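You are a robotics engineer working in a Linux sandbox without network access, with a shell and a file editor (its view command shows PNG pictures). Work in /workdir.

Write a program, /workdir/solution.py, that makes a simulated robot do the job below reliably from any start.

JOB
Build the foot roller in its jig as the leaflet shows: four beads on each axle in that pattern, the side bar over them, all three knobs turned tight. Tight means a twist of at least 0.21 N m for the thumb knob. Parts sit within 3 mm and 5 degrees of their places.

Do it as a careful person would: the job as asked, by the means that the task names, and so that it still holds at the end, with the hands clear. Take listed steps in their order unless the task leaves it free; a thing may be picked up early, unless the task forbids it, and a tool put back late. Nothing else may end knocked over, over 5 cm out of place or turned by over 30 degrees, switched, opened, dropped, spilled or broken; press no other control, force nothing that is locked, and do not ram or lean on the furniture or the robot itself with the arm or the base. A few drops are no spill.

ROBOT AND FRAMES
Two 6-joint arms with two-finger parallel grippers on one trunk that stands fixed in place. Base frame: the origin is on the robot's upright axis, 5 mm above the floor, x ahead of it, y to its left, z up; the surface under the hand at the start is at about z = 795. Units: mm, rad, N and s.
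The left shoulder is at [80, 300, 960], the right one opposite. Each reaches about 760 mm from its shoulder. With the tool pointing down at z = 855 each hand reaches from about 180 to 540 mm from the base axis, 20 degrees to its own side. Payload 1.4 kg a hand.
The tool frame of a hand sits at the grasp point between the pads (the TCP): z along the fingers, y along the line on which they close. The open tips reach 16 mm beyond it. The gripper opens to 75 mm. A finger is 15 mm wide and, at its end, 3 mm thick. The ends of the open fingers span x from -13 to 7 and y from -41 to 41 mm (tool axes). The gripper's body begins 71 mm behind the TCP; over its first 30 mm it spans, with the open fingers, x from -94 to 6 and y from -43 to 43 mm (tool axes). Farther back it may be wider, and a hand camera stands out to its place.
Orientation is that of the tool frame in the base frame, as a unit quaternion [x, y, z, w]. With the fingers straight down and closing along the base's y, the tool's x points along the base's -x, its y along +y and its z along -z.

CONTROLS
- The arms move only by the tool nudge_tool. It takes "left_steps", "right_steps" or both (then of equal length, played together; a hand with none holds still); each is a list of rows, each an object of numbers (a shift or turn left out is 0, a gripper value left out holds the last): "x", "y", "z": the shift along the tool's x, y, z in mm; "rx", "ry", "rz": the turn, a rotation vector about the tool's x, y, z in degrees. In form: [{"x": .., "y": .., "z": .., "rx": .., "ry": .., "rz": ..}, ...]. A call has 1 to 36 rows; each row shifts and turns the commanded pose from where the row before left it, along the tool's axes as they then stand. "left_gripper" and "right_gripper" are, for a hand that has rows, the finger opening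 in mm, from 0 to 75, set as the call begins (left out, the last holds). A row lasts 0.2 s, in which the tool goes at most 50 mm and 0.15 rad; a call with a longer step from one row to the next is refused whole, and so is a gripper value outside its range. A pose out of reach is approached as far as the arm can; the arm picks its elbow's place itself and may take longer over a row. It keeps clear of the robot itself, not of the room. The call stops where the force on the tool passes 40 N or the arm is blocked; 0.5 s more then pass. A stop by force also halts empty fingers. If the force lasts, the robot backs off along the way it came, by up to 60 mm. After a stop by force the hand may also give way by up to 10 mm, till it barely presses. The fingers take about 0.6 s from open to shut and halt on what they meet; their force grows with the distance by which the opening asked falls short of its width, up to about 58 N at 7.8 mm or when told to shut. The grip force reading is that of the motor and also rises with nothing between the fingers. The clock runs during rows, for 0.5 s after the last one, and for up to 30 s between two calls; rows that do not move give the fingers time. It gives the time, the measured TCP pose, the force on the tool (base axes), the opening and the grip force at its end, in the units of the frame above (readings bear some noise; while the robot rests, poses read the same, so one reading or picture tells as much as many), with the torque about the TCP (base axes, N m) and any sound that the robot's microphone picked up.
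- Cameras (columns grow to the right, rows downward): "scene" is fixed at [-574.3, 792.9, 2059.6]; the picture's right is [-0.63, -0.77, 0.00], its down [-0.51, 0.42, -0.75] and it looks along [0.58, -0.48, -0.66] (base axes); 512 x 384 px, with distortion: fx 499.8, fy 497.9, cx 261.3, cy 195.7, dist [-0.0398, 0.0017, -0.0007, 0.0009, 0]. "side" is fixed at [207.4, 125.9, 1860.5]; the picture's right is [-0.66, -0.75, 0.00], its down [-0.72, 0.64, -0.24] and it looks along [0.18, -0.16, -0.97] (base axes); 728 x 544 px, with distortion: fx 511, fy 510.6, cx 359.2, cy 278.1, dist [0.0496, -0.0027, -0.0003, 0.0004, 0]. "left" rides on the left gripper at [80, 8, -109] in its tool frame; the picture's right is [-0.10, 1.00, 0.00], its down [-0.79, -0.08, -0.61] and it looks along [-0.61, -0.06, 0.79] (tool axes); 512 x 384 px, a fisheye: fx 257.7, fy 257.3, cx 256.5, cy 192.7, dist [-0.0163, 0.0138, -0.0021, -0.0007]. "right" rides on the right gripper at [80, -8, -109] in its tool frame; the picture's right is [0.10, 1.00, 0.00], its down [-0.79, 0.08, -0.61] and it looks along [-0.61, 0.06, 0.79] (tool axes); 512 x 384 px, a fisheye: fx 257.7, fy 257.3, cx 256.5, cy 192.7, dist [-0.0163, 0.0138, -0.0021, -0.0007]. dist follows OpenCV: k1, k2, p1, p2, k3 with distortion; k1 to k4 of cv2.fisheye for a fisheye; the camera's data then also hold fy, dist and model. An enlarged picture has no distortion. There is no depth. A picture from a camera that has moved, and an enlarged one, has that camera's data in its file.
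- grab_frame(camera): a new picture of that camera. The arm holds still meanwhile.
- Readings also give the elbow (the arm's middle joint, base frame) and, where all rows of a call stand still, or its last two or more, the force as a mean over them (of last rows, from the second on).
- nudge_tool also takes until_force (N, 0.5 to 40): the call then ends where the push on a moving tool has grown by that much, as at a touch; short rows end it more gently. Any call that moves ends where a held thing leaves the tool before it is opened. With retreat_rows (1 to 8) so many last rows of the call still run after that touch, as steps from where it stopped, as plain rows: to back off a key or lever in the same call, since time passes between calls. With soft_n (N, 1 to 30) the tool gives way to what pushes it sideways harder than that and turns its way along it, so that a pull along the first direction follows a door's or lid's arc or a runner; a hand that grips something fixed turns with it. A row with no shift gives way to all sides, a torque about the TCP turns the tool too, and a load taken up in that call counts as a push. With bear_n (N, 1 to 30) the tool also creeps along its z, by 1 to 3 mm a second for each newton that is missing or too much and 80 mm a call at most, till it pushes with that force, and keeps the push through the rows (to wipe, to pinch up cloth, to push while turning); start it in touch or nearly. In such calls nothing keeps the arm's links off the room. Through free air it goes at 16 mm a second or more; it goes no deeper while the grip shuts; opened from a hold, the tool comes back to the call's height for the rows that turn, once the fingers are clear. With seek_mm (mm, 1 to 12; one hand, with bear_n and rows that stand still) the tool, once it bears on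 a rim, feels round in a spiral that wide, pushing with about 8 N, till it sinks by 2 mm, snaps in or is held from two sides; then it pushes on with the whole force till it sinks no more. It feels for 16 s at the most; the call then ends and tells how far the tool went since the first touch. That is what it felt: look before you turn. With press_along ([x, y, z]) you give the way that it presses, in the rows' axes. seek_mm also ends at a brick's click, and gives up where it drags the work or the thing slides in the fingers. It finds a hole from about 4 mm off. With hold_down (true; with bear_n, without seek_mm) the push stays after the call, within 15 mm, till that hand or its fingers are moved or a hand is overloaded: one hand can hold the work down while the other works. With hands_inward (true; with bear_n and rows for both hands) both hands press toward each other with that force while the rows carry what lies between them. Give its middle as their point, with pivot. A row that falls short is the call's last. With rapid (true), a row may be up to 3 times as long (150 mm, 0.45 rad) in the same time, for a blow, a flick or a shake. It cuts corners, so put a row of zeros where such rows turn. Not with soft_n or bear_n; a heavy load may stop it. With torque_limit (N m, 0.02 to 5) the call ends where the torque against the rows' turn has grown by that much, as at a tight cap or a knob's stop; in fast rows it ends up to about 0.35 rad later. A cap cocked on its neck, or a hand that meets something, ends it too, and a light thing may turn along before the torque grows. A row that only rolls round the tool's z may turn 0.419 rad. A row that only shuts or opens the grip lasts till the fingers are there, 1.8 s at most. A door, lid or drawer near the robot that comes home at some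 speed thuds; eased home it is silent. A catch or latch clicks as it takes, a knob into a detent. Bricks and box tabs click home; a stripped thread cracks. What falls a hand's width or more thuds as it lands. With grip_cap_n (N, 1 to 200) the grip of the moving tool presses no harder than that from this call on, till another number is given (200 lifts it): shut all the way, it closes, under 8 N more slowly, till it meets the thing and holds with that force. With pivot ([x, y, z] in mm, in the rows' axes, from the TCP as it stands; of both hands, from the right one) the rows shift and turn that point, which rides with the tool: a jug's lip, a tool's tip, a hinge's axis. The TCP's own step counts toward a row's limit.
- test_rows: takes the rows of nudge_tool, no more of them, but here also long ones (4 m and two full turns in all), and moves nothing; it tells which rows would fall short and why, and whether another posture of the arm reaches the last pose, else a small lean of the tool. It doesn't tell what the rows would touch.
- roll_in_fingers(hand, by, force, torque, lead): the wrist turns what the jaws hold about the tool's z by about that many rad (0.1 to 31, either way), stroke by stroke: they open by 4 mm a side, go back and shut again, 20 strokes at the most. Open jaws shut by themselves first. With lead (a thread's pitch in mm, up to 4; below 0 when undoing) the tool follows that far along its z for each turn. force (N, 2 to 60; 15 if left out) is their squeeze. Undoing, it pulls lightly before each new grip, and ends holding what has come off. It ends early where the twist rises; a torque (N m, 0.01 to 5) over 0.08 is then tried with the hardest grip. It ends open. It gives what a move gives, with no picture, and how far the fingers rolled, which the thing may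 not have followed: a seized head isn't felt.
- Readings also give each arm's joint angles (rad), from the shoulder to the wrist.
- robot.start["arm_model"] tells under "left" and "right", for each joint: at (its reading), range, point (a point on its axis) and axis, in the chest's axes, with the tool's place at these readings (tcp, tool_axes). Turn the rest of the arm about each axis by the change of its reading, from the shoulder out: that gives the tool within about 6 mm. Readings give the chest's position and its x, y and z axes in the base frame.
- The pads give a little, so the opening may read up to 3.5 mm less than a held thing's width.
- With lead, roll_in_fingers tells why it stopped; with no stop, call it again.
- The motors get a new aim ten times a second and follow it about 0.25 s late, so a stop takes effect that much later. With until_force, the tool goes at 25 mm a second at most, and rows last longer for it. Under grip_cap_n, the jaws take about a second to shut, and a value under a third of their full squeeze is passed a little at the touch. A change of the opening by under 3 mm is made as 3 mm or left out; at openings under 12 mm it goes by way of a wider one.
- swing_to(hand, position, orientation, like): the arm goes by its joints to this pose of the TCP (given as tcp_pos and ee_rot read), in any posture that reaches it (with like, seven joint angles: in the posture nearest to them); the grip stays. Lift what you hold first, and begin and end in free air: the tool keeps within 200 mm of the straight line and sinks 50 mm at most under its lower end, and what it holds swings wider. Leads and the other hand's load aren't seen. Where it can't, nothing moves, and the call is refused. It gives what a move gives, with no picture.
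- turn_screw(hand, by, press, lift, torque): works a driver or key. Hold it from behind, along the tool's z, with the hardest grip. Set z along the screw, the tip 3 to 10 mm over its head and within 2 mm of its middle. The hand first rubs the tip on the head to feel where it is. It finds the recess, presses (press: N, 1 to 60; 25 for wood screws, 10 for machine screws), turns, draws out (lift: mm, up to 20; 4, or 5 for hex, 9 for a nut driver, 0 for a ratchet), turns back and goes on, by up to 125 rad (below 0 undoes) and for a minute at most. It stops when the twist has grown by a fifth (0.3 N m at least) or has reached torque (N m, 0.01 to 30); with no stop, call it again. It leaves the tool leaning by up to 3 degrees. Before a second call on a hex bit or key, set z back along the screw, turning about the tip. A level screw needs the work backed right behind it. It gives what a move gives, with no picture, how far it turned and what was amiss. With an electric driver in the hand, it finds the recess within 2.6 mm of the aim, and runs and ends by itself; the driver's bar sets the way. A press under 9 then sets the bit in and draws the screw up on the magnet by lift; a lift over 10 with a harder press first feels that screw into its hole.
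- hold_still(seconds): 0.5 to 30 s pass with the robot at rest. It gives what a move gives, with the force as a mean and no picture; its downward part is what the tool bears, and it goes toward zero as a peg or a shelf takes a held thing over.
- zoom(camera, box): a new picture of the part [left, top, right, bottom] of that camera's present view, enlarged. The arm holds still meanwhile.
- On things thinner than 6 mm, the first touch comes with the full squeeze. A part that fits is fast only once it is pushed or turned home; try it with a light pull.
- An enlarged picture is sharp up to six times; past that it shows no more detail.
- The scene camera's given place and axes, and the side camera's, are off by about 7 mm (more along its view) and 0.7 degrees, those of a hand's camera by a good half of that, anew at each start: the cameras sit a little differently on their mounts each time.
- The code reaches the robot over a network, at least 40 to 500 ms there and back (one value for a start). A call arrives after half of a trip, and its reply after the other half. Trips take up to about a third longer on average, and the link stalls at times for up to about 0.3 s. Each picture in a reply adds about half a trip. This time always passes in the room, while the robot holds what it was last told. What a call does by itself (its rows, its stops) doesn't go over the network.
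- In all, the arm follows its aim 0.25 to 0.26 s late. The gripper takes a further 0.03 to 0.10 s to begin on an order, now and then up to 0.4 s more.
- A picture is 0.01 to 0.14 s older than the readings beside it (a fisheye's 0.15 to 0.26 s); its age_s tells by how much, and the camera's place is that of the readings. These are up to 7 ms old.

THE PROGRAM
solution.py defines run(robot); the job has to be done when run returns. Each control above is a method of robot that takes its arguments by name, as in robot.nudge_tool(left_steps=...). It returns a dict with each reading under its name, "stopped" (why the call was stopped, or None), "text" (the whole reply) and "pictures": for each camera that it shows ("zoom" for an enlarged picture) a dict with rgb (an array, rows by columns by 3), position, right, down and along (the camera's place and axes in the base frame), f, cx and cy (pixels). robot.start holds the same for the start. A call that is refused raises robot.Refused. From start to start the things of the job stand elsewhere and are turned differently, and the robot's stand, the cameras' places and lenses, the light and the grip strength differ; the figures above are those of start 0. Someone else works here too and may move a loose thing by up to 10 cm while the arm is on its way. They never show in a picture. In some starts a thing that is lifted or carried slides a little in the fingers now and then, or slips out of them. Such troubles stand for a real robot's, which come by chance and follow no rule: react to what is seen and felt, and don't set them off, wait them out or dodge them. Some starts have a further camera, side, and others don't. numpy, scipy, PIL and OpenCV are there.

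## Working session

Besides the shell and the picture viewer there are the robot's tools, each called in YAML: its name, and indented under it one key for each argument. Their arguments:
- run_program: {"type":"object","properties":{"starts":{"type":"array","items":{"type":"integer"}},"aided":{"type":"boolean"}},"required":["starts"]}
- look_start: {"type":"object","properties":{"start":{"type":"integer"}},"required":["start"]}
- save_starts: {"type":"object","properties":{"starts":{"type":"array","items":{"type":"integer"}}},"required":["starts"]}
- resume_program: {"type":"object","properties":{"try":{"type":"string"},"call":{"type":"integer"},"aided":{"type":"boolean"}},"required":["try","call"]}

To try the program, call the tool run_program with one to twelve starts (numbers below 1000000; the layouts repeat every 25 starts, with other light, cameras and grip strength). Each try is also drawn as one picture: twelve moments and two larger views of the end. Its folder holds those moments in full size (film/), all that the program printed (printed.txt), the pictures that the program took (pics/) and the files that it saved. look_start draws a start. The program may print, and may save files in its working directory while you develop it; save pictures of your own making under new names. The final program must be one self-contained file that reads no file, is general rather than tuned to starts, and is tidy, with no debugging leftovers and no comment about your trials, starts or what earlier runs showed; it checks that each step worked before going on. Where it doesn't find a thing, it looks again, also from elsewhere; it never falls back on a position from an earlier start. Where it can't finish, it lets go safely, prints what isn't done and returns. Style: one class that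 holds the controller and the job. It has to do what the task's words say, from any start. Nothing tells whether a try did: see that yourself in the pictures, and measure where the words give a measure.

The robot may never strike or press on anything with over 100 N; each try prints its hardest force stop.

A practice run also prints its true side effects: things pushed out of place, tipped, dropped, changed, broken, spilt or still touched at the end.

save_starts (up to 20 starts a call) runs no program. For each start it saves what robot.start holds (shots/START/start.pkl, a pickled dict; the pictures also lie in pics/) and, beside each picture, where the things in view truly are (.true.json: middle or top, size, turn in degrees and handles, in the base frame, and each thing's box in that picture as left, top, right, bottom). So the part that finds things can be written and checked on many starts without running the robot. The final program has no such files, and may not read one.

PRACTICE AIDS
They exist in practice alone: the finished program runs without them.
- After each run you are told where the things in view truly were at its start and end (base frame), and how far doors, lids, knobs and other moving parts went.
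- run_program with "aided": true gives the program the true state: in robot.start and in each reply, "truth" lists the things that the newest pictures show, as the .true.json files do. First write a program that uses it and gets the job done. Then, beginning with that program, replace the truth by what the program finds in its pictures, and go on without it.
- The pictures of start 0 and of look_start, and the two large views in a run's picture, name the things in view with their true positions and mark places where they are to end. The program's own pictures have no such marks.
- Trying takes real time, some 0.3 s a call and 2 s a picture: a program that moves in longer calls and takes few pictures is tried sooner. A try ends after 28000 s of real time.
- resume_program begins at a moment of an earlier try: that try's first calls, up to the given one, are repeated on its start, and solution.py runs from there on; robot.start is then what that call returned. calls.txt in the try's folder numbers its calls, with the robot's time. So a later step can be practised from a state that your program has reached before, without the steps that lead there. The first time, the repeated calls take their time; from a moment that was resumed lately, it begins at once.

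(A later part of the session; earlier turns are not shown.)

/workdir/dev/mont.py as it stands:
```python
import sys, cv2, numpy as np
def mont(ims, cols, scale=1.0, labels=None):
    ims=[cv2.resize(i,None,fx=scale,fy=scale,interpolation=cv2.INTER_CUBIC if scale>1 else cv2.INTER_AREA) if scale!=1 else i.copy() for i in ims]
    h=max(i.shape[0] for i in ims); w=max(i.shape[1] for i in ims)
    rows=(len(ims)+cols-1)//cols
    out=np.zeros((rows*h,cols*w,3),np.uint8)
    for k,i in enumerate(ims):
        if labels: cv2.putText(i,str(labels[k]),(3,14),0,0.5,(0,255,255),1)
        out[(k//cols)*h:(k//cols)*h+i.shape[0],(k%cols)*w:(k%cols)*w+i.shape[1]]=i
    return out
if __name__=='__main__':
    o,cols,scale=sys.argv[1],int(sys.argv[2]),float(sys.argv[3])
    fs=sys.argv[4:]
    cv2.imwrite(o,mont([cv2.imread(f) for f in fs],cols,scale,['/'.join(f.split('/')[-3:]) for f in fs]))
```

View /workdir/v/a.png

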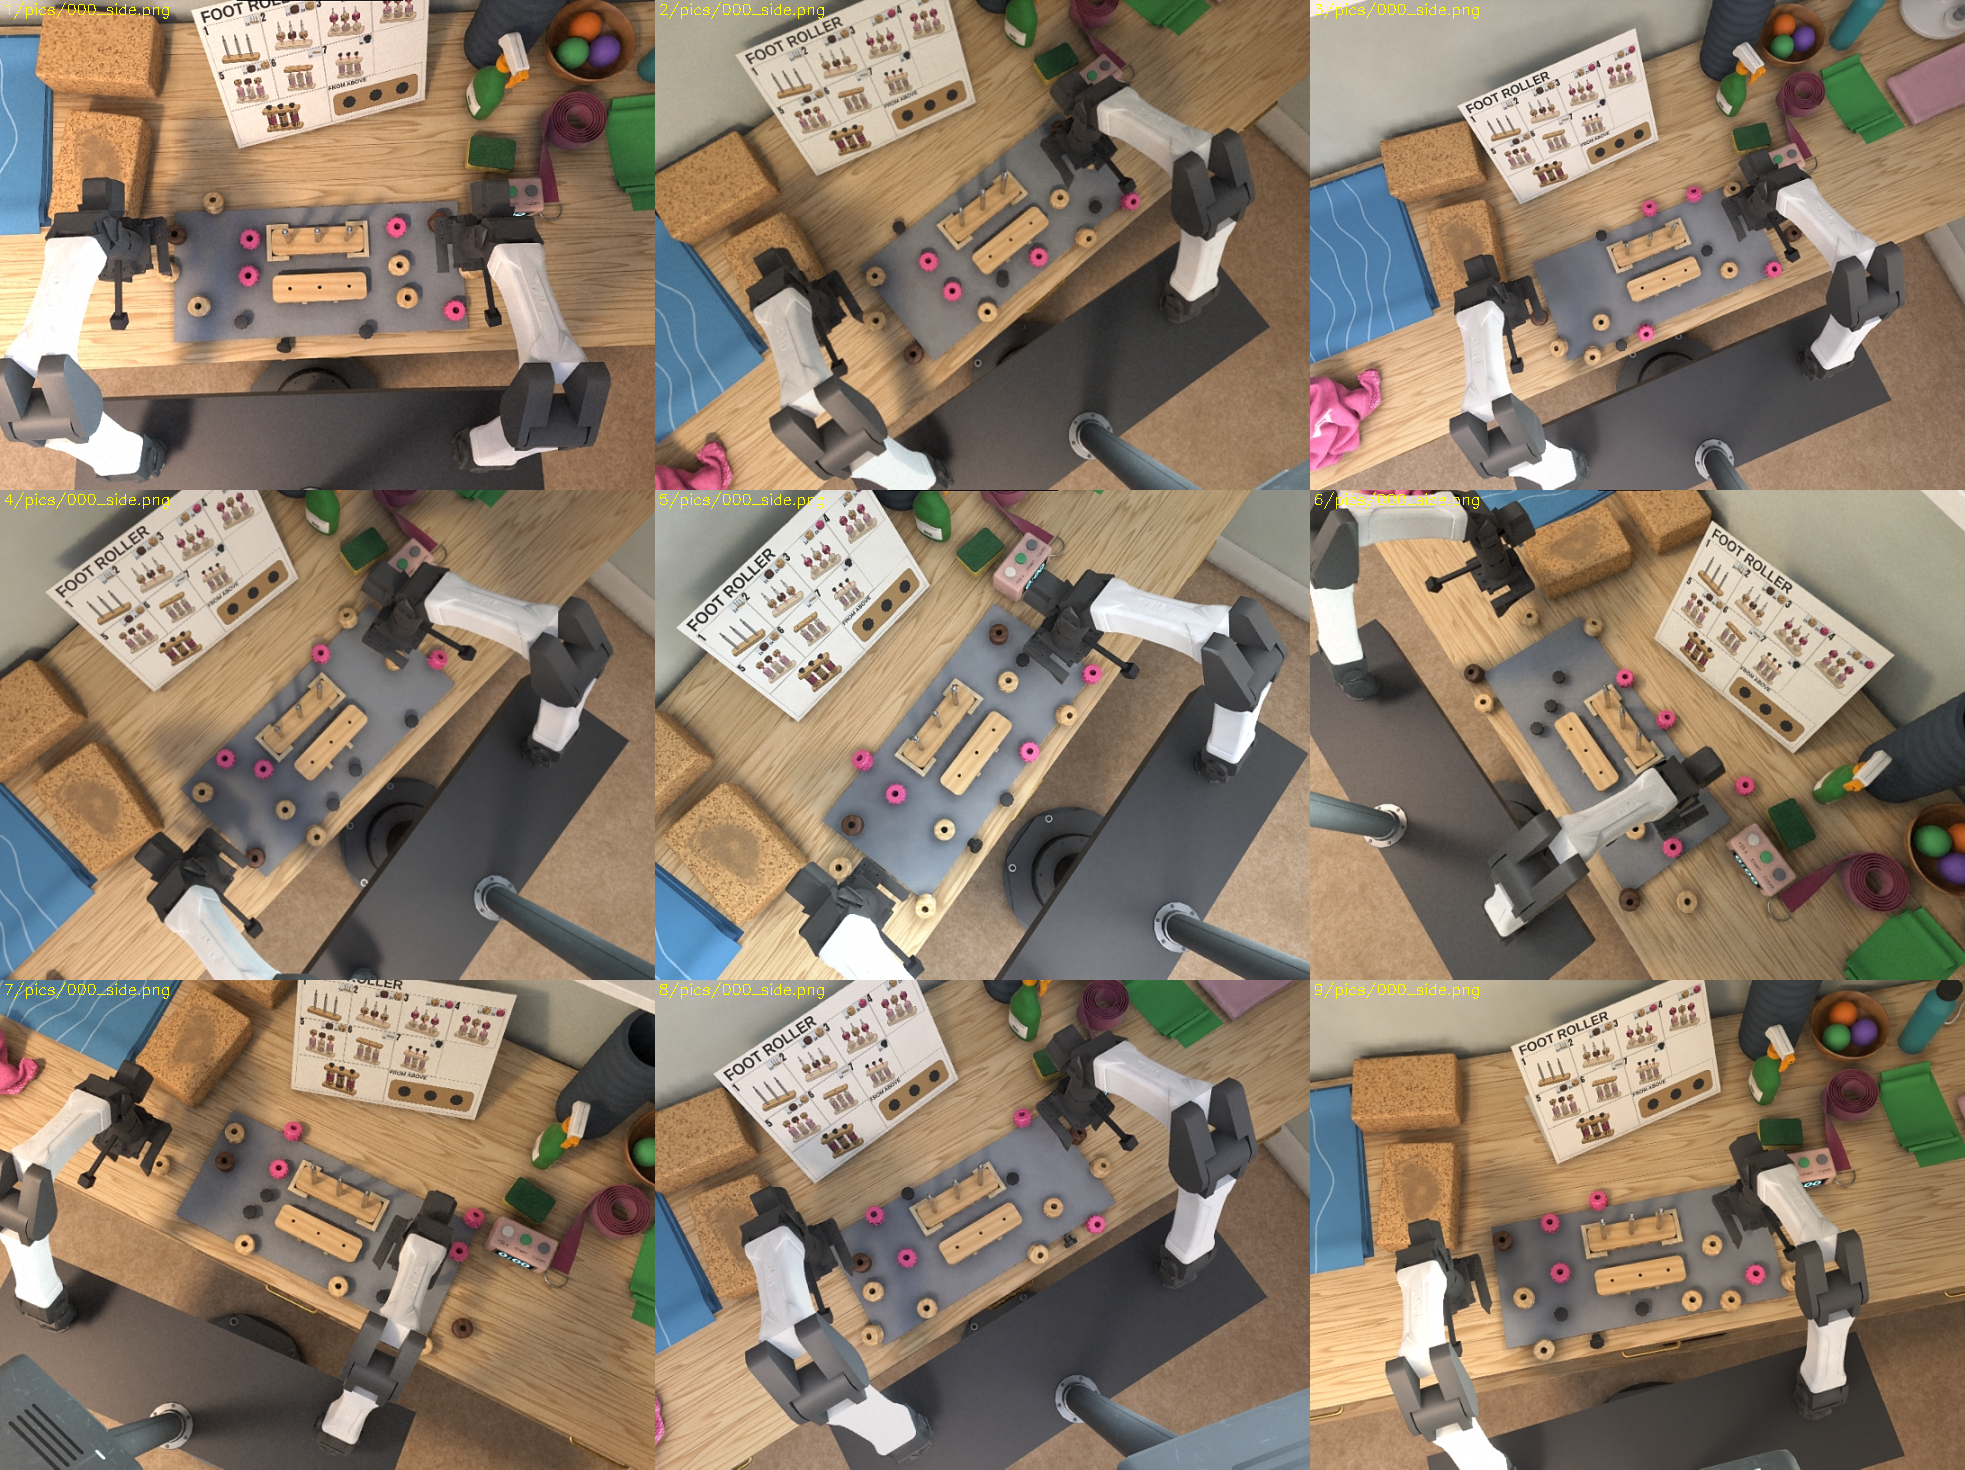

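View /workdir/v/b.png

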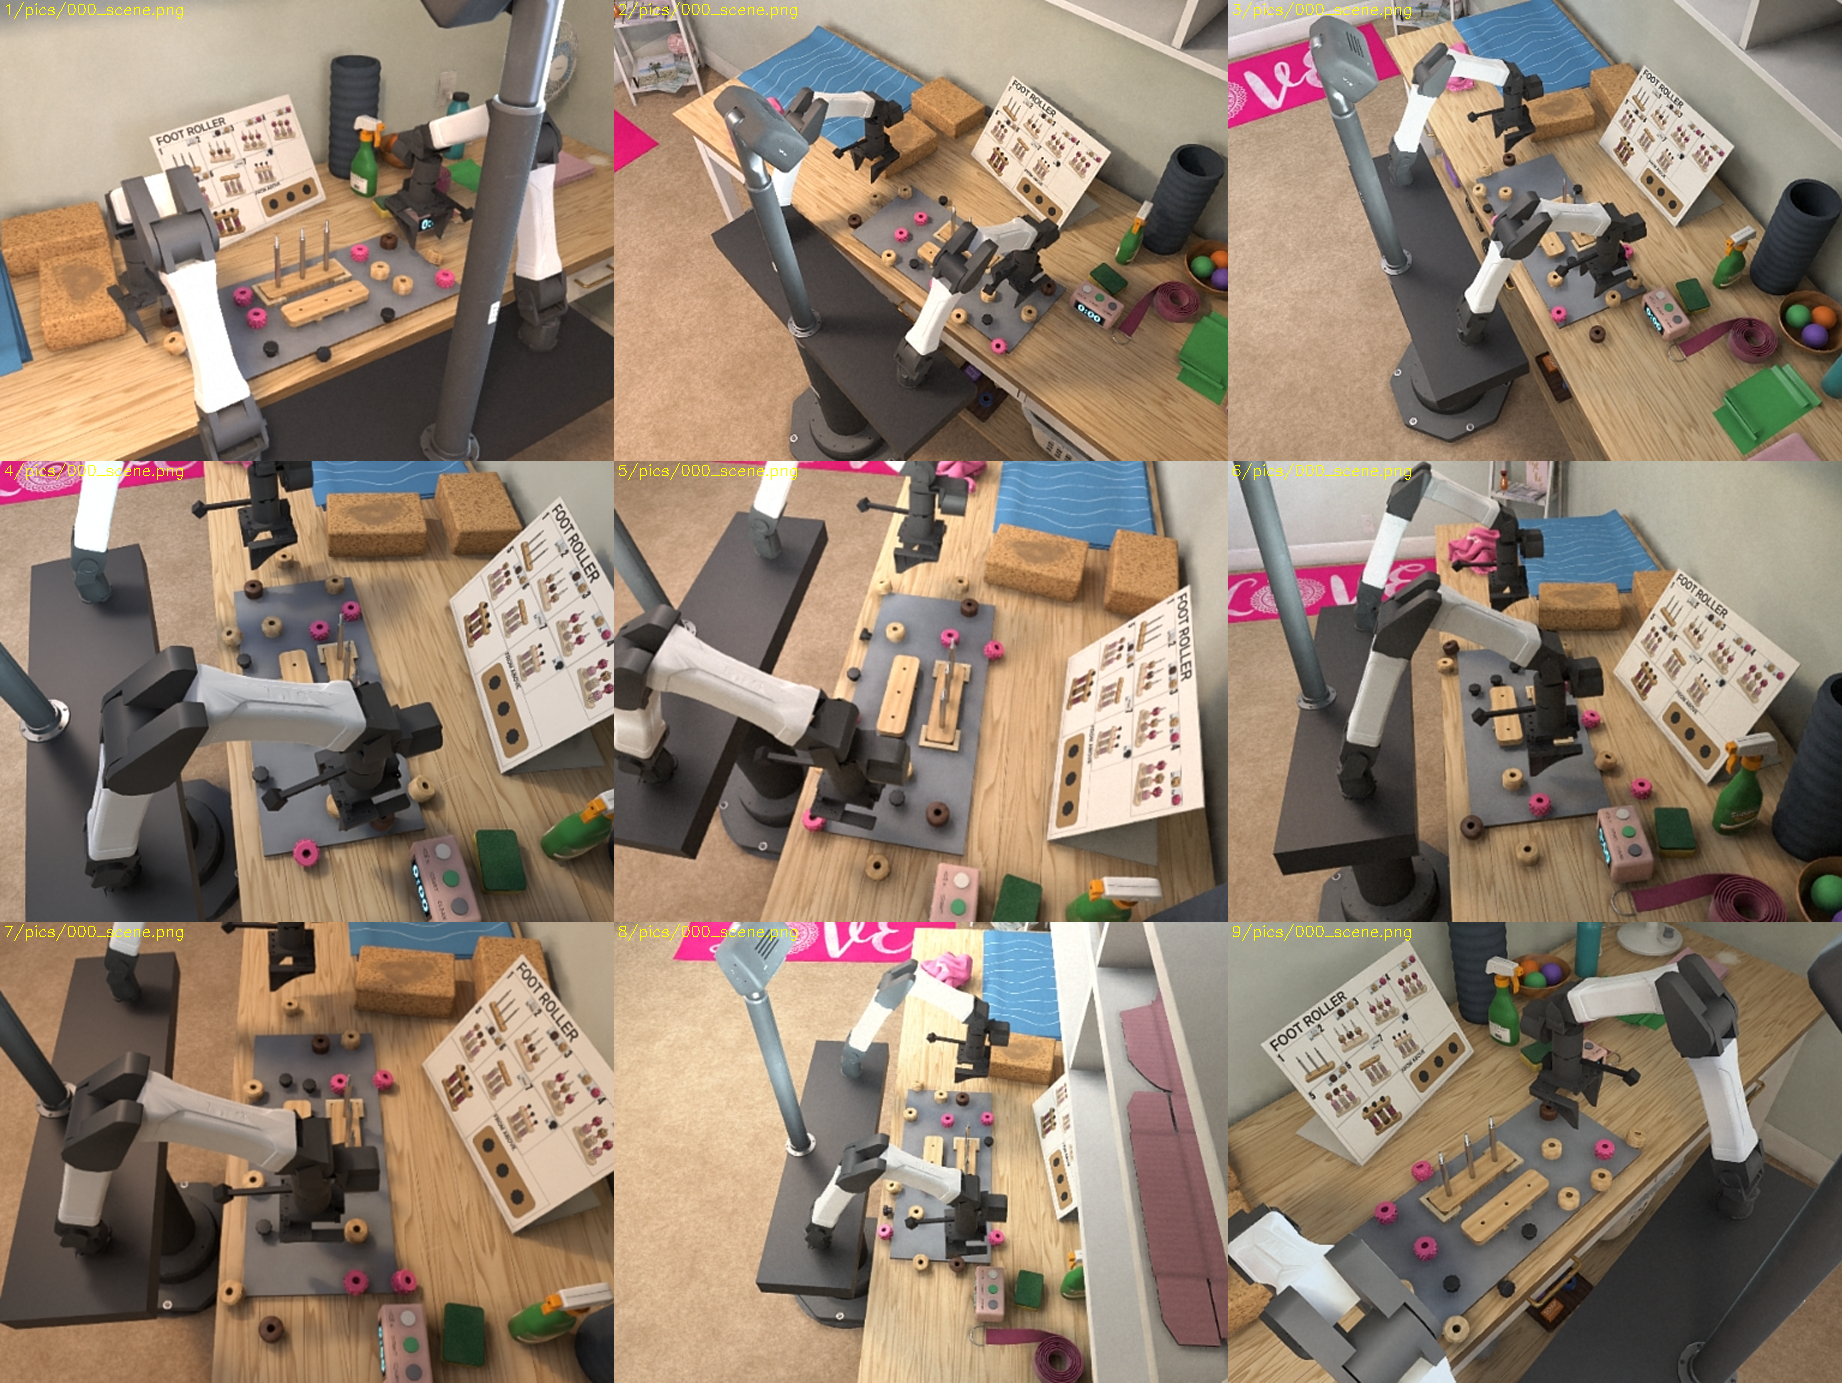

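```bash
cd /workdir; cat > dev/stats.py <<'EOF'
import json,glob,os
for s in range(40):
    things={}
    for f in glob.glob(f'shots/{s}/pics/*.true.json'):
        for t in json.load(open(f))['things']:
            things[(t['name'],tuple(t['centre']))]=t
    ts=list(things.values())
    names={}
    for t in ts: names[t['name'].split()[0]]=names.get(t['name'].split()[0],0)+1
    bar=[t for t in ts if 'bar' in t['name']][0]
    b=[t for t in ts if 'bead' in t['name']]; k=[t for t in ts if 'thumb' in t['name']]
    sd=json.load(open(f'shots/{s}/pics/000_side.json')) if os.path.exists(f'shots/{s}/pics/000_side.json') else None
    print(s,list(names.values()),'bar',bar['centre'],bar['yaw'],'x',min(t['centre'][0] for t in ts),max(t['centre'][0] for t in ts),'y',min(t['centre'][1] for t in ts),max(t['centre'][1] for t in ts),'bt',[t['tilt'] for t in b if t['tilt']],'kt',[t['tilt'] for t in k if t['tilt']], sd and round(sd['f']))
EOF
python3 dev/stats.py
cat > solution.py <<'EOF'
import numpy as np, cv2
def proj(p,X):
    d=np.array(X,float)-p['position']
    z=d@p['along']
    return p['cx']+p['f']*(d@p['right'])/z, p['cy']+p['f']*(d@p['down'])/z
def run(robot):
    print([a for a in dir(robot) if not a.startswith('_')])
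    for cam in ['side','scene']:
        p=robot.start['pictures'][cam]
        for X,r in [([730,0,900],110),([440,-20,850],65)]:
            u,v=proj(p,X)
            if cam=='scene': r*=0.7
            box=[int(max(0,u-r*1.33)),int(max(0,v-r)),int(u+r*1.33),int(v+r)]
            o=robot.zoom(camera=cam,box=box)
            print(o['text'])
            print({k:(v if k!='rgb' else v.shape) for k,v in o['pictures']['zoom'].items()})
    o=robot.zoom(camera='right',box=[140,0,460,240])
    print({k:(v if k!='rgb' else v.shape) for k,v in o['pictures']['zoom'].items()})
    o=robot.zoom(camera='left',box=[0,30,240,210])
    print({k:(v if k!='rgb' else v.shape) for k,v in o['pictures']['zoom'].items()})
    o=robot.grab_frame(camera='left')
    print(o['text'], o.get('truth'))
EOF
```

```text
0 [6, 4, 2, 1, 3] bar [368.0, -35.0, 820.0] -88.0 x 269.0 558.0 y -347.0 322.0 bt [21, 27, 21, 17] kt [] 511
1 [6, 4, 2, 1, 3] bar [370.0, -27.0, 833.0] -89.0 x 256.0 554.0 y -338.0 284.0 bt [18, 21, 24] kt [65] 555
2 [6, 4, 2, 1, 3] bar [374.0, -101.0, 827.0] -84.0 x 270.0 542.0 y -381.0 244.0 bt [30, 30] kt [] 516
3 [6, 4, 2, 1, 3] bar [378.0, -58.0, 830.0] -90.0 x 265.0 569.0 y -421.0 271.0 bt [16, 23, 26, 25, 25] kt [] 448
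4 [6, 4, 2, 1, 3] bar [413.0, -49.0, 823.0] 85.0 x 301.0 573.0 y -346.0 328.0 bt [23, 24, 20] kt [] 522
5 [6, 4, 2, 1, 3] bar [455.0, -47.0, 825.0] -90.0 x 347.0 637.0 y -393.0 301.0 bt [25, 29, 22] kt [64] 557
6 [6, 4, 2, 1, 3] bar [371.0, -107.0, 831.0] -92.0 x 251.0 603.0 y -484.0 250.0 bt [17, 25, 18, 22, 16] kt [] 530
7 [6, 4, 2, 1, 3] bar [426.0, -113.0, 820.0] -94.0 x 295.0 619.0 y -468.0 267.0 bt [21, 17, 27] kt [] 732
8 [6, 4, 2, 1, 3] bar [338.0, -14.0, 817.0] -90.0 x 224.0 525.0 y -328.0 293.0 bt [30, 17, 19, 27, 20, 19] kt [95] 511
9 [6, 4, 2, 1, 3] bar [397.0, -53.0, 820.0] -95.0 x 292.0 588.0 y -361.0 210.0 bt [18, 19, 16] kt [64] 732
10 [6, 4, 2, 1, 3] bar [420.0, 12.0, 832.0] -91.0 x 317.0 604.0 y -358.0 347.0 bt [25, 31] kt [] 548
11 [6, 4, 2, 1, 3] bar [422.0, -19.0, 821.0] -89.0 x 313.0 609.0 y -363.0 334.0 bt [24, 18, 18] kt [] 538
12 [6, 4, 2, 1, 3] bar [457.0, 12.0, 835.0] -93.0 x 331.0 636.0 y -375.0 417.0 bt [18, 24, 20] kt [] 646
13 [6, 4, 2, 1, 3] bar [357.0, -38.0, 829.0] -87.0 x 250.0 532.0 y -384.0 313.0 bt [18] kt [] 636
14 [6, 4, 2, 1, 3] bar [340.0, -53.0, 819.0] -89.0 x 228.0 525.0 y -405.0 328.0 bt [19, 25, 31] kt [] 686
15 [6, 4, 2, 1, 3] bar [349.0, -68.0, 819.0] -91.0 x 233.0 535.0 y -381.0 245.0 bt [17, 19, 19, 18, 25, 21] kt [] 586
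16 [6, 4, 2, 1, 3] bar [424.0, -146.0, 820.0] -95.0 x 331.0 603.0 y -472.0 238.0 bt [23, 17, 28] kt [] 610
17 [6, 4, 2, 1, 3] bar [389.0, -79.0, 832.0] -93.0 x 292.0 548.0 y -387.0 234.0 bt [29, 22, 24] kt [] 527
18 [6, 4, 2, 1, 3] bar [347.0, -85.0, 830.0] -91.0 x 232.0 529.0 y -468.0 237.0 bt [29, 19, 27, 26] kt [] 568
19 [6, 4, 2, 1, 3] bar [363.0, -153.0, 816.0] -96.0 x 255.0 525.0 y -530.0 153.0 bt [20, 16] kt [] 714
20 [6, 4, 2, 1, 3] bar [404.0, -113.0, 827.0] -91.0 x 296.0 591.0 y -474.0 265.0 bt [18, 24] kt [65] 594
21 [6, 4, 2, 1, 3] bar [403.0, -21.0, 823.0] -95.0 x 289.0 578.0 y -387.0 296.0 bt [18, 18] kt [] 732
22 [6, 4, 2, 1, 3] bar [377.0, 59.0, 821.0] -93.0 x 252.0 557.0 y -315.0 415.0 bt [22] kt [] 548
23 [6, 4, 2, 1, 3] bar [442.0, -131.0, 815.0] -2.0 x 366.0 679.0 y -342.0 298.0 bt [21, 30, 17, 25] kt [] 634
24 [6, 4, 2, 1, 3] bar [339.0, -76.0, 821.0] -89.0 x 222.0 503.0 y -371.0 203.0 bt [18, 21, 18] kt [] 732
25 [6, 4, 2, 1, 3] bar [368.0, -35.0, 822.0] -88.0 x 269.0 558.0 y -347.0 322.0 bt [21, 27, 21, 17] kt [] 676
26 [6, 4, 2, 1, 3] bar [370.0, -27.0, 819.0] -89.0 x 256.0 554.0 y -338.0 284.0 bt [18, 21, 24] kt [65] 732
27 [6, 4, 2, 1, 3] bar [374.0, -101.0, 821.0] -84.0 x 270.0 542.0 y -381.0 244.0 bt [30, 30] kt [] 643
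28 [6, 4, 2, 1, 3] bar [378.0, -58.0, 819.0] -90.0 x 265.0 569.0 y -421.0 271.0 bt [16, 23, 26, 25, 25] kt [] 518
29 [6, 4, 2, 1, 3] bar [413.0, -49.0, 829.0] 85.0 x 301.0 573.0 y -346.0 328.0 bt [23, 24, 20] kt [] 689
30 [6, 4, 2, 1, 3] bar [455.0, -47.0, 828.0] -90.0 x 347.0 637.0 y -393.0 301.0 bt [25, 29, 22] kt [64] 526
31 [6, 4, 2, 1, 3] bar [371.0, -107.0, 820.0] -92.0 x 251.0 603.0 y -484.0 250.0 bt [17, 25, 18, 22, 16] kt [] 529
32 [6, 4, 2, 1, 3] bar [426.0, -113.0, 816.0] -94.0 x 295.0 619.0 y -468.0 267.0 bt [21, 17, 27] kt [] 553
33 [6, 4, 2, 1, 3] bar [338.0, -14.0, 832.0] -90.0 x 224.0 525.0 y -328.0 293.0 bt [30, 17, 19, 27, 20, 19] kt [95] 499
34 [6, 4, 2, 1, 3] bar [397.0, -53.0, 830.0] -95.0 x 292.0 588.0 y -361.0 210.0 bt [18, 19, 16] kt [64] 598
35 [6, 4, 2, 1, 3] bar [420.0, 12.0, 832.0] -91.0 x 317.0 604.0 y -358.0 347.0 bt [25, 31] kt [] 527
36 [6, 4, 2, 1, 3] bar [422.0, -19.0, 822.0] -89.0 x 313.0 609.0 y -363.0 334.0 bt [24, 18, 18] kt [] 601
37 [6, 4, 2, 1, 3] bar [457.0, 12.0, 820.0] -93.0 x 331.0 636.0 y -375.0 417.0 bt [18, 24, 20] kt [] 732
38 [6, 4, 2, 1, 3] bar [357.0, -38.0, 825.0] -87.0 x 250.0 532.0 y -384.0 313.0 bt [18] kt [] 619
39 [6, 4, 2, 1, 3] bar [340.0, -53.0, 832.0] -89.0 x 228.0 525.0 y -405.0 328.0 bt [19, 25, 31] kt [] 568
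```

run_program:
  starts: [0]
  aided: true

```text
start 0: the program ran to its end; ended at 1 s after 7 calls; force stops 0; side effects: none; picture: runs/004_start0/film.png
truly, at the start (base frame, mm): grooved roller bead middle [558.0, -206.0, 814.0], turned -113.0 degrees; knobbly roller bead middle [506.0, 197.0, 817.0], turned -85.0 degrees; knobbly roller bead middle [333.0, -276.0, 817.0], turned -88.0 degrees; grooved roller bead middle [271.0, 151.0, 817.0], turned -112.0 degrees; smooth roller bead middle [421.0, 322.0, 808.0], turned -29.0 degrees; grooved roller bead middle [409.0, -342.0, 815.0], turned 134.0 degrees; grooved roller bead middle [269.0, 252.0, 817.0], turned -108.0 degrees; smooth roller bead middle [325.0, -347.0, 814.0], turned -60.0 degrees; grooved roller bead middle [305.0, -188.0, 817.0], turned -21.0 degrees; knobbly roller bead middle [536.0, -316.0, 817.0], turned 11.0 degrees; knobbly roller bead middle [350.0, 104.0, 817.0], turned 116.0 degrees; grooved roller bead middle [346.0, 280.0, 813.0], turned -62.0 degrees; roller side bar middle [368.0, -35.0, 820.0], turned -88.0 degrees; thumb knob middle [284.0, -105.0, 816.0], turned -1.0 degrees; thumb knob middle [418.0, 133.0, 816.0], turned -145.0 degrees; thumb knob middle [281.0, 80.0, 816.0], turned -168.0 degrees
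truly, at the end (base frame, mm): grooved roller bead middle [558.0, -206.0, 814.0], turned -113.0 degrees; knobbly roller bead middle [506.0, 197.0, 817.0], turned -85.0 degrees; knobbly roller bead middle [333.0, -276.0, 817.0], turned -88.0 degrees; grooved roller bead middle [271.0, 151.0, 817.0], turned -112.0 degrees; smooth roller bead middle [421.0, 322.0, 808.0], turned -29.0 degrees; grooved roller bead middle [409.0, -342.0, 815.0], turned 134.0 degrees; grooved roller bead middle [269.0, 252.0, 817.0], turned -108.0 degrees; smooth roller bead middle [325.0, -347.0, 814.0], turned -60.0 degrees; grooved roller bead middle [305.0, -188.0, 817.0], turned -21.0 degrees; knobbly roller bead middle [536.0, -316.0, 817.0], turned 11.0 degrees; knobbly roller bead middle [350.0, 104.0, 817.0], turned 116.0 degrees; grooved roller bead middle [346.0, 280.0, 813.0], turned -62.0 degrees; roller side bar middle [368.0, -35.0, 820.0], turned -88.0 degrees; thumb knob middle [284.0, -105.0, 816.0], turned -1.0 degrees; thumb knob middle [418.0, 133.0, 816.0], turned -145.0 degrees; thumb knob middle [281.0, 80.0, 816.0], turned -168.0 degrees
126]), 'along': array([ 0.6079, -0.0761, -0.7903]), 'f': 227.6, 'cx': 487.8, 'cy': 487.8, 'age_s': 0.198, 'rgb': (512, 512, 3)}
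taken [{'name': 'grooved roller bead', 'centre': [558.0, -206.0, 814.0], 'size': [42.0, 42.0, 26.0], 'yaw': -113.0, 'tilt': 21, 'foot_top_z': [792.0, 836.0]}, {'name': 'knobbly roller bead', 'centre': [506.0, 197.0, 817.0], 'size': [42.0, 42.0, 26.0], 'yaw': -85.0, 'tilt': 0, 'foot_top_z': [804.0, 830.0]}, {'name': 'knobbly roller bead', 'centre': [333.0, -276.0, 817.0], 'size': [42.0, 42.0, 26.0], 'yaw': -88.0, 'tilt': 0, 'foot_top_z': [804.0, 830.0]}, {'name': 'grooved roller bead', 'centre': [271.0, 151.0, 817.0], 'size': [42.0, 42.0, 26.0], 'yaw': -112.0, 'tilt': 0, 'foot_top_z': [804.0, 830.0]}, {'name': 'smooth roller bead', 'centre': [421.0, 322.0, 808.0], 'size': [42.0, 42.0, 26.0], 'yaw': -29.0, 'tilt': 0, 'foot_top_z': [795.0, 821.0]}, {'name': 'grooved roller bead', 'centre': [409.0, -342.0, 815.0], 'size': [42.0, 42.0, 26.0], 'yaw': 134.0, 'tilt': 27, 'foot_top_z': [790.0, 840.0]}, {'name': 'grooved roller bead', 'centre': [269.0, 252.0, 817.0], 'size': [42.0, 42.0, 26.0], 'yaw': -108.0, 'tilt': 0, 'foot_top_z': [804.0, 830.0]}, {'name': 'smooth roller bead', 'centre': [325.0, -347.0, 814.0], 'size': [42.0, 42.0, 26.0], 'yaw': -60.0, 'tilt': 21, 'foot_top_z': [791.0, 836.0]}, {'name': 'grooved roller bead', 'centre': [305.0, -188.0, 817.0], 'size': [42.0, 42.0, 26.0], 'yaw': -21.0, 'tilt': 0, 'foot_top_z': [804.0, 830.0]}, {'name': 'knobbly roller bead', 'centre': [536.0, -316.0, 817.0], 'size': [42.0, 42.0, 26.0], 'yaw': 11.0, 'tilt': 0, 'foot_top_z': [804.0, 830.0]}, {'name': 'knobbly roller bead', 'centre': [350.0, 104.0, 817.0], 'size': [42.0, 42.0, 26.0], 'yaw': 116.0, 'tilt': 0, 'foot_top_z': [804.0, 830.0]}, {'name': 'grooved roller bead', 'centre': [346.0, 280.0, 813.0], 'size': [42.0, 42.0, 26.0], 'yaw': -62.0, 'tilt': 17, 'foot_top_z': [792.0, 834.0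]}, {'name': 'roller side bar', 'centre': [368.0, -35.0, 820.0], 'size': [190.0, 55.0, 16.0], 'yaw': -88.0, 'tilt': 0, 'foot_top_z': [812.0, 828.0]}, {'name': 'thumb knob', 'centre': [284.0, -105.0, 816.0], 'size': [30.0, 30.0, 23.0], 'yaw': -1.0, 'tilt': 0, 'foot_top_z': [804.0, 827.0]}, {'name': 'thumb knob', 'centre': [418.0, 133.0, 816.0], 'size': [30.0, 30.0, 23.0], 'yaw': -145.0, 'tilt': 0, 'foot_top_z': [804.0, 827.0]}, {'name': 'thumb knob', 'centre': [281.0, 80.0, 816.0], 'size': [30.0, 30.0, 23.0], 'yaw': -168.0, 'tilt': 0, 'foot_top_z': [804.0, 827.0]}]
```

```bash
cd /workdir; ls -R runs/004_start0; cat runs/004_start0/calls.txt; cut -c1-600 runs/004_start0/printed.txt; python3 dev/mont.py v/a.png 3 1.3 runs/004_start0/pics/*zoom*.png
```

```text
runs/004_start0:
calls.txt
film
film.png
pics
printed.txt
solution.py

runs/004_start0/film:
00_0s.png
01_0s.png
02_0s.png
03_0s.png
04_0s.png
05_0s.png
06_1s.png
07_1s.png
08_1s.png
09_1s.png
10_1s.png
11_1s.png

runs/004_start0/pics:
000_left.json
000_left.png
000_right.json
000_right.png
000_scene.json
000_scene.png
000_side.json
000_side.png
001_zoom.json
001_zoom.png
002_zoom.json
002_zoom.png
003_zoom.json
003_zoom.png
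004_zoom.json
004_zoom.png
005_zoom.json
005_zoom.png
006_zoom.json
006_zoom.png
007_left.json
007_left.png
1 0.1 s zoom
2 0.3 s zoom
3 0.5 s zoom
4 0.6 s zoom
5 0.8 s zoom
6 1.0 s zoom
7 1.2 s grab_frame
['Refused', 'start']
2.49 times; it has an f, cx and cy of its own
{'position': array([ 207.4,  125.9, 1860.5]), 'right': array([-0.6647, -0.7471,  0.    ]), 'down': array([-0.7245,  0.6446, -0.244 ]), 'along': array([ 0.1823, -0.1622, -0.9698]), 'f': 1271.8, 'cx': 668.7, 'cy': 542.9, 'age_s': 0.032, 'rgb': (543, 728, 3)}
4.18 times; it has an f, cx and cy of its own
{'position': array([ 207.4,  125.9, 1860.5]), 'right': array([-0.6647, -0.7471,  0.    ]), 'down': array([-0.7245,  0.6446, -0.244 ]), 'along': array([ 0.1823, -0.1622, -0.9698]), 'f': 2133.5, 'cx': 458.5, 'cy': 305.0, 'age_s': 0.045, 'rgb': (543, 728, 3)}
2.47 times; it has an f, cx and cy of its own
{'position': array([-574.3,  792.9, 2059.6]), 'right': array([-0.6336, -0.7736,  0.    ]), 'down': array([-0.5103,  0.4179, -0.7516]), 'along': array([ 0.5815, -0.4763, -0.6596]), 'f': 1234.9, 'cx': 397.4, 'cy': 276.0, 'age_s': 0.034, 'rgb': (384, 512, 3)}
4.20 times; it has an f, cx and cy of its own
{'position': array([-574.3,  792.9, 2059.6]), 'right': array([-0.6336, -0.7736,  0.    ]), 'down': array([-0.5103,  0.4179, -0.7516]), 'along': array([ 0.5815, -0.4763, -0.6596]), 'f': 2098.3, 'cx': 276.2, 'cy': 133.6, 'age_s': 0.027, 'rgb': (384, 512, 3)}
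{'position': array([ 316.4, -306.2,  991. ]), 'right': array([-0.1172,  0.9931, -0.0107]), 'down': array([0.7872, 0.0994, 0.6086]), 'along': array([ 0.6054,  0.063 , -0.7934]), 'f': 252.5, 'cx': 157.5, 'cy': 393.4, 'age_s': 0.256, 'rgb': (512, 512, 3)}
{'position': array([317.2, 305.9, 993.1]), 'right': array([ 0.1142,  0.9934, -0.0079]), 'down': array([ 0.7858, -0.0854,  0.6126]), 'along': array([ 0.6079, -0.0761, -0.7903]), 'f': 227.6, 'cx': 487.8, 'cy': 487.8, 'age_s': 0.198, 'rgb': (512, 512, 3)}
taken [{'name': 'grooved roller bead', 'centre': [558.0, -206.0, 814.0], 'size': [42.0, 42.0, 26.0], 'yaw': -113.0, 'tilt': 21, 'foot_top_z': [792.0, 836.0]}, {'name': 'knobbly roller bead', 'centre': [506.0, 197.0, 817.0], 'size': [42.0, 42.0, 26.0], 'yaw': -85.0, 'tilt': 0, 'foot_top_z': [804.0, 830.0]}, {'name': 'knobbly roller bead', 'centre': [333.0, -276.0, 817.0], 'size': [42.0, 42.0, 26.0], 'yaw': -88.0, 'tilt': 0, 'foot_top_z': [804.0, 830.0]}, {'name': 'grooved roller bead', 'centre': [271.0, 151.0, 817.0], 'size': [42.0, 42.0, 26.0], 'yaw': -112.0, 'tilt': 0, 'foot_top_z': [804.0, 8
```

View /workdir/v/a.png

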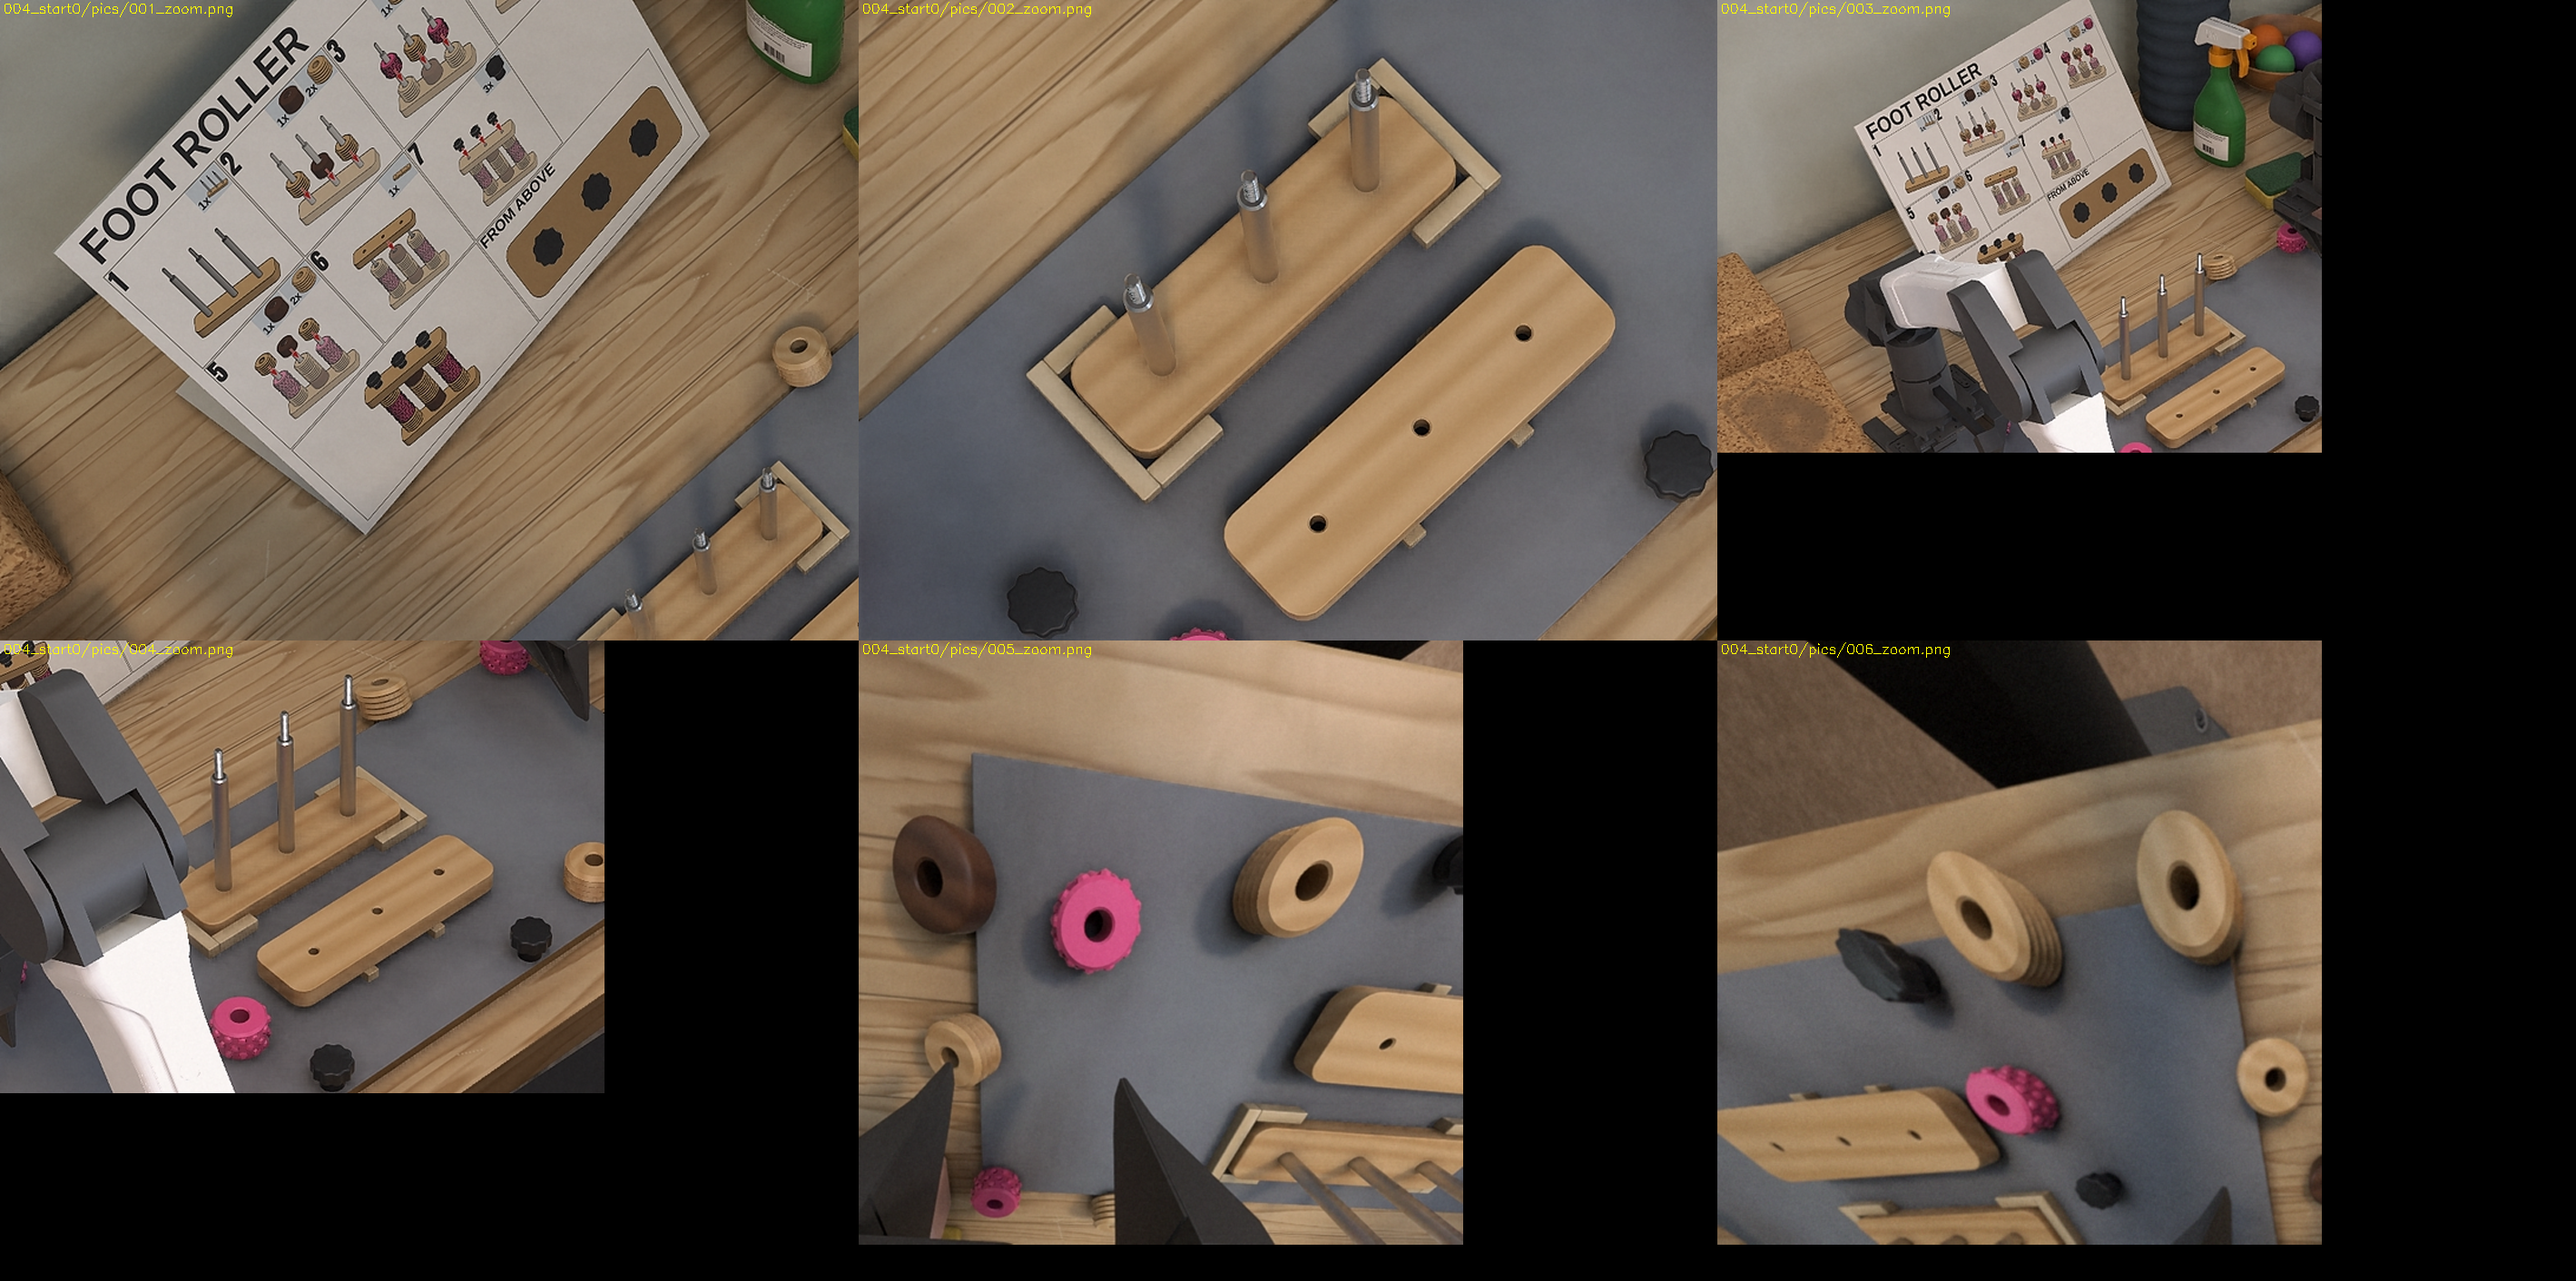

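View /workdir/runs/004_start0/film.png

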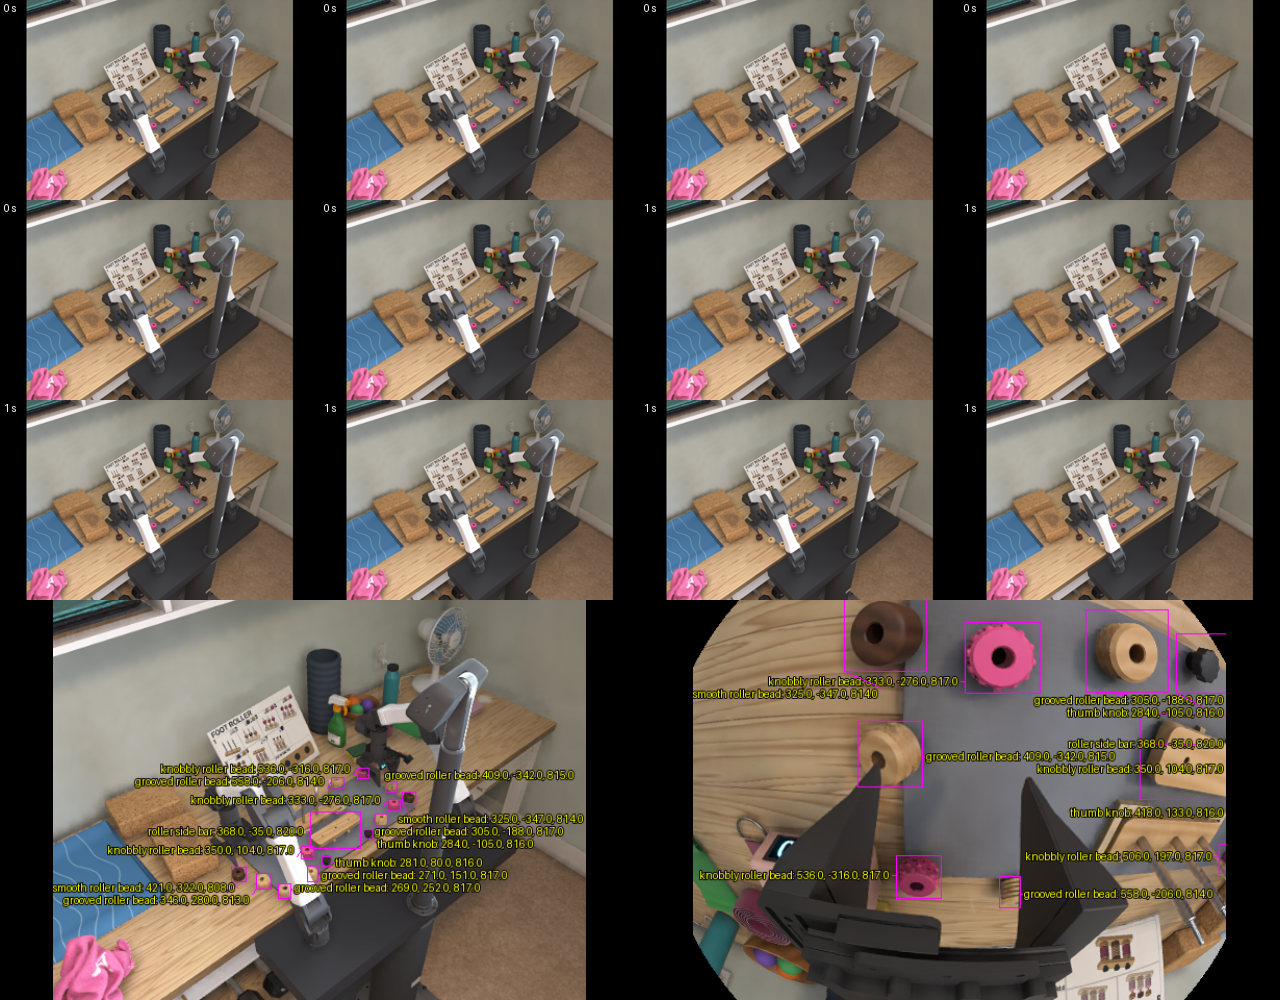

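```bash
cd /workdir; cat > dev/ortho.py <<'EOF'
import pickle,numpy as np,cv2,json,glob,sys
sys.path.insert(0,'dev')
from mont import mont
def proj(p,X):
    d=X-p['position']
    z=d@p['along']; x=d@p['right']/z; y=d@p['down']/z
    if 'dist' in p:
        k=p['dist']; r2=x*x+y*y; s=1+k[0]*r2+k[1]*r2*r2
        x,y=x*s,y*s
    return p['cx']+p['f']*x, p['cy']+p.get('fy',p['f'])*y
ims=[];lf=[]
for s in range(25):
    d=pickle.load(open(f'shots/{s}/start.pkl','rb'))
    p=d['pictures']['side']
    xs=np.arange(950,150,-3.);ys=np.arange(550,-650,-3.)
    X=np.stack(list(np.meshgrid(xs,ys,indexing='ij'))+[np.full((len(xs),len(ys)),815.)],-1)
    u,v=proj(p,X)
    ims.append(cv2.remap(p['rgb'][...,::-1].copy(),u.astype('f'),v.astype('f'),cv2.INTER_LINEAR))
cv2.imwrite('v/a.png',mont(ims,5,1,list(range(25))))
EOF
python3 dev/ortho.py; python3 dev/mont.py v/b.png 2 1 shots/23/pics/000_s{ide,cene}.png
```

```text
(no output)
```

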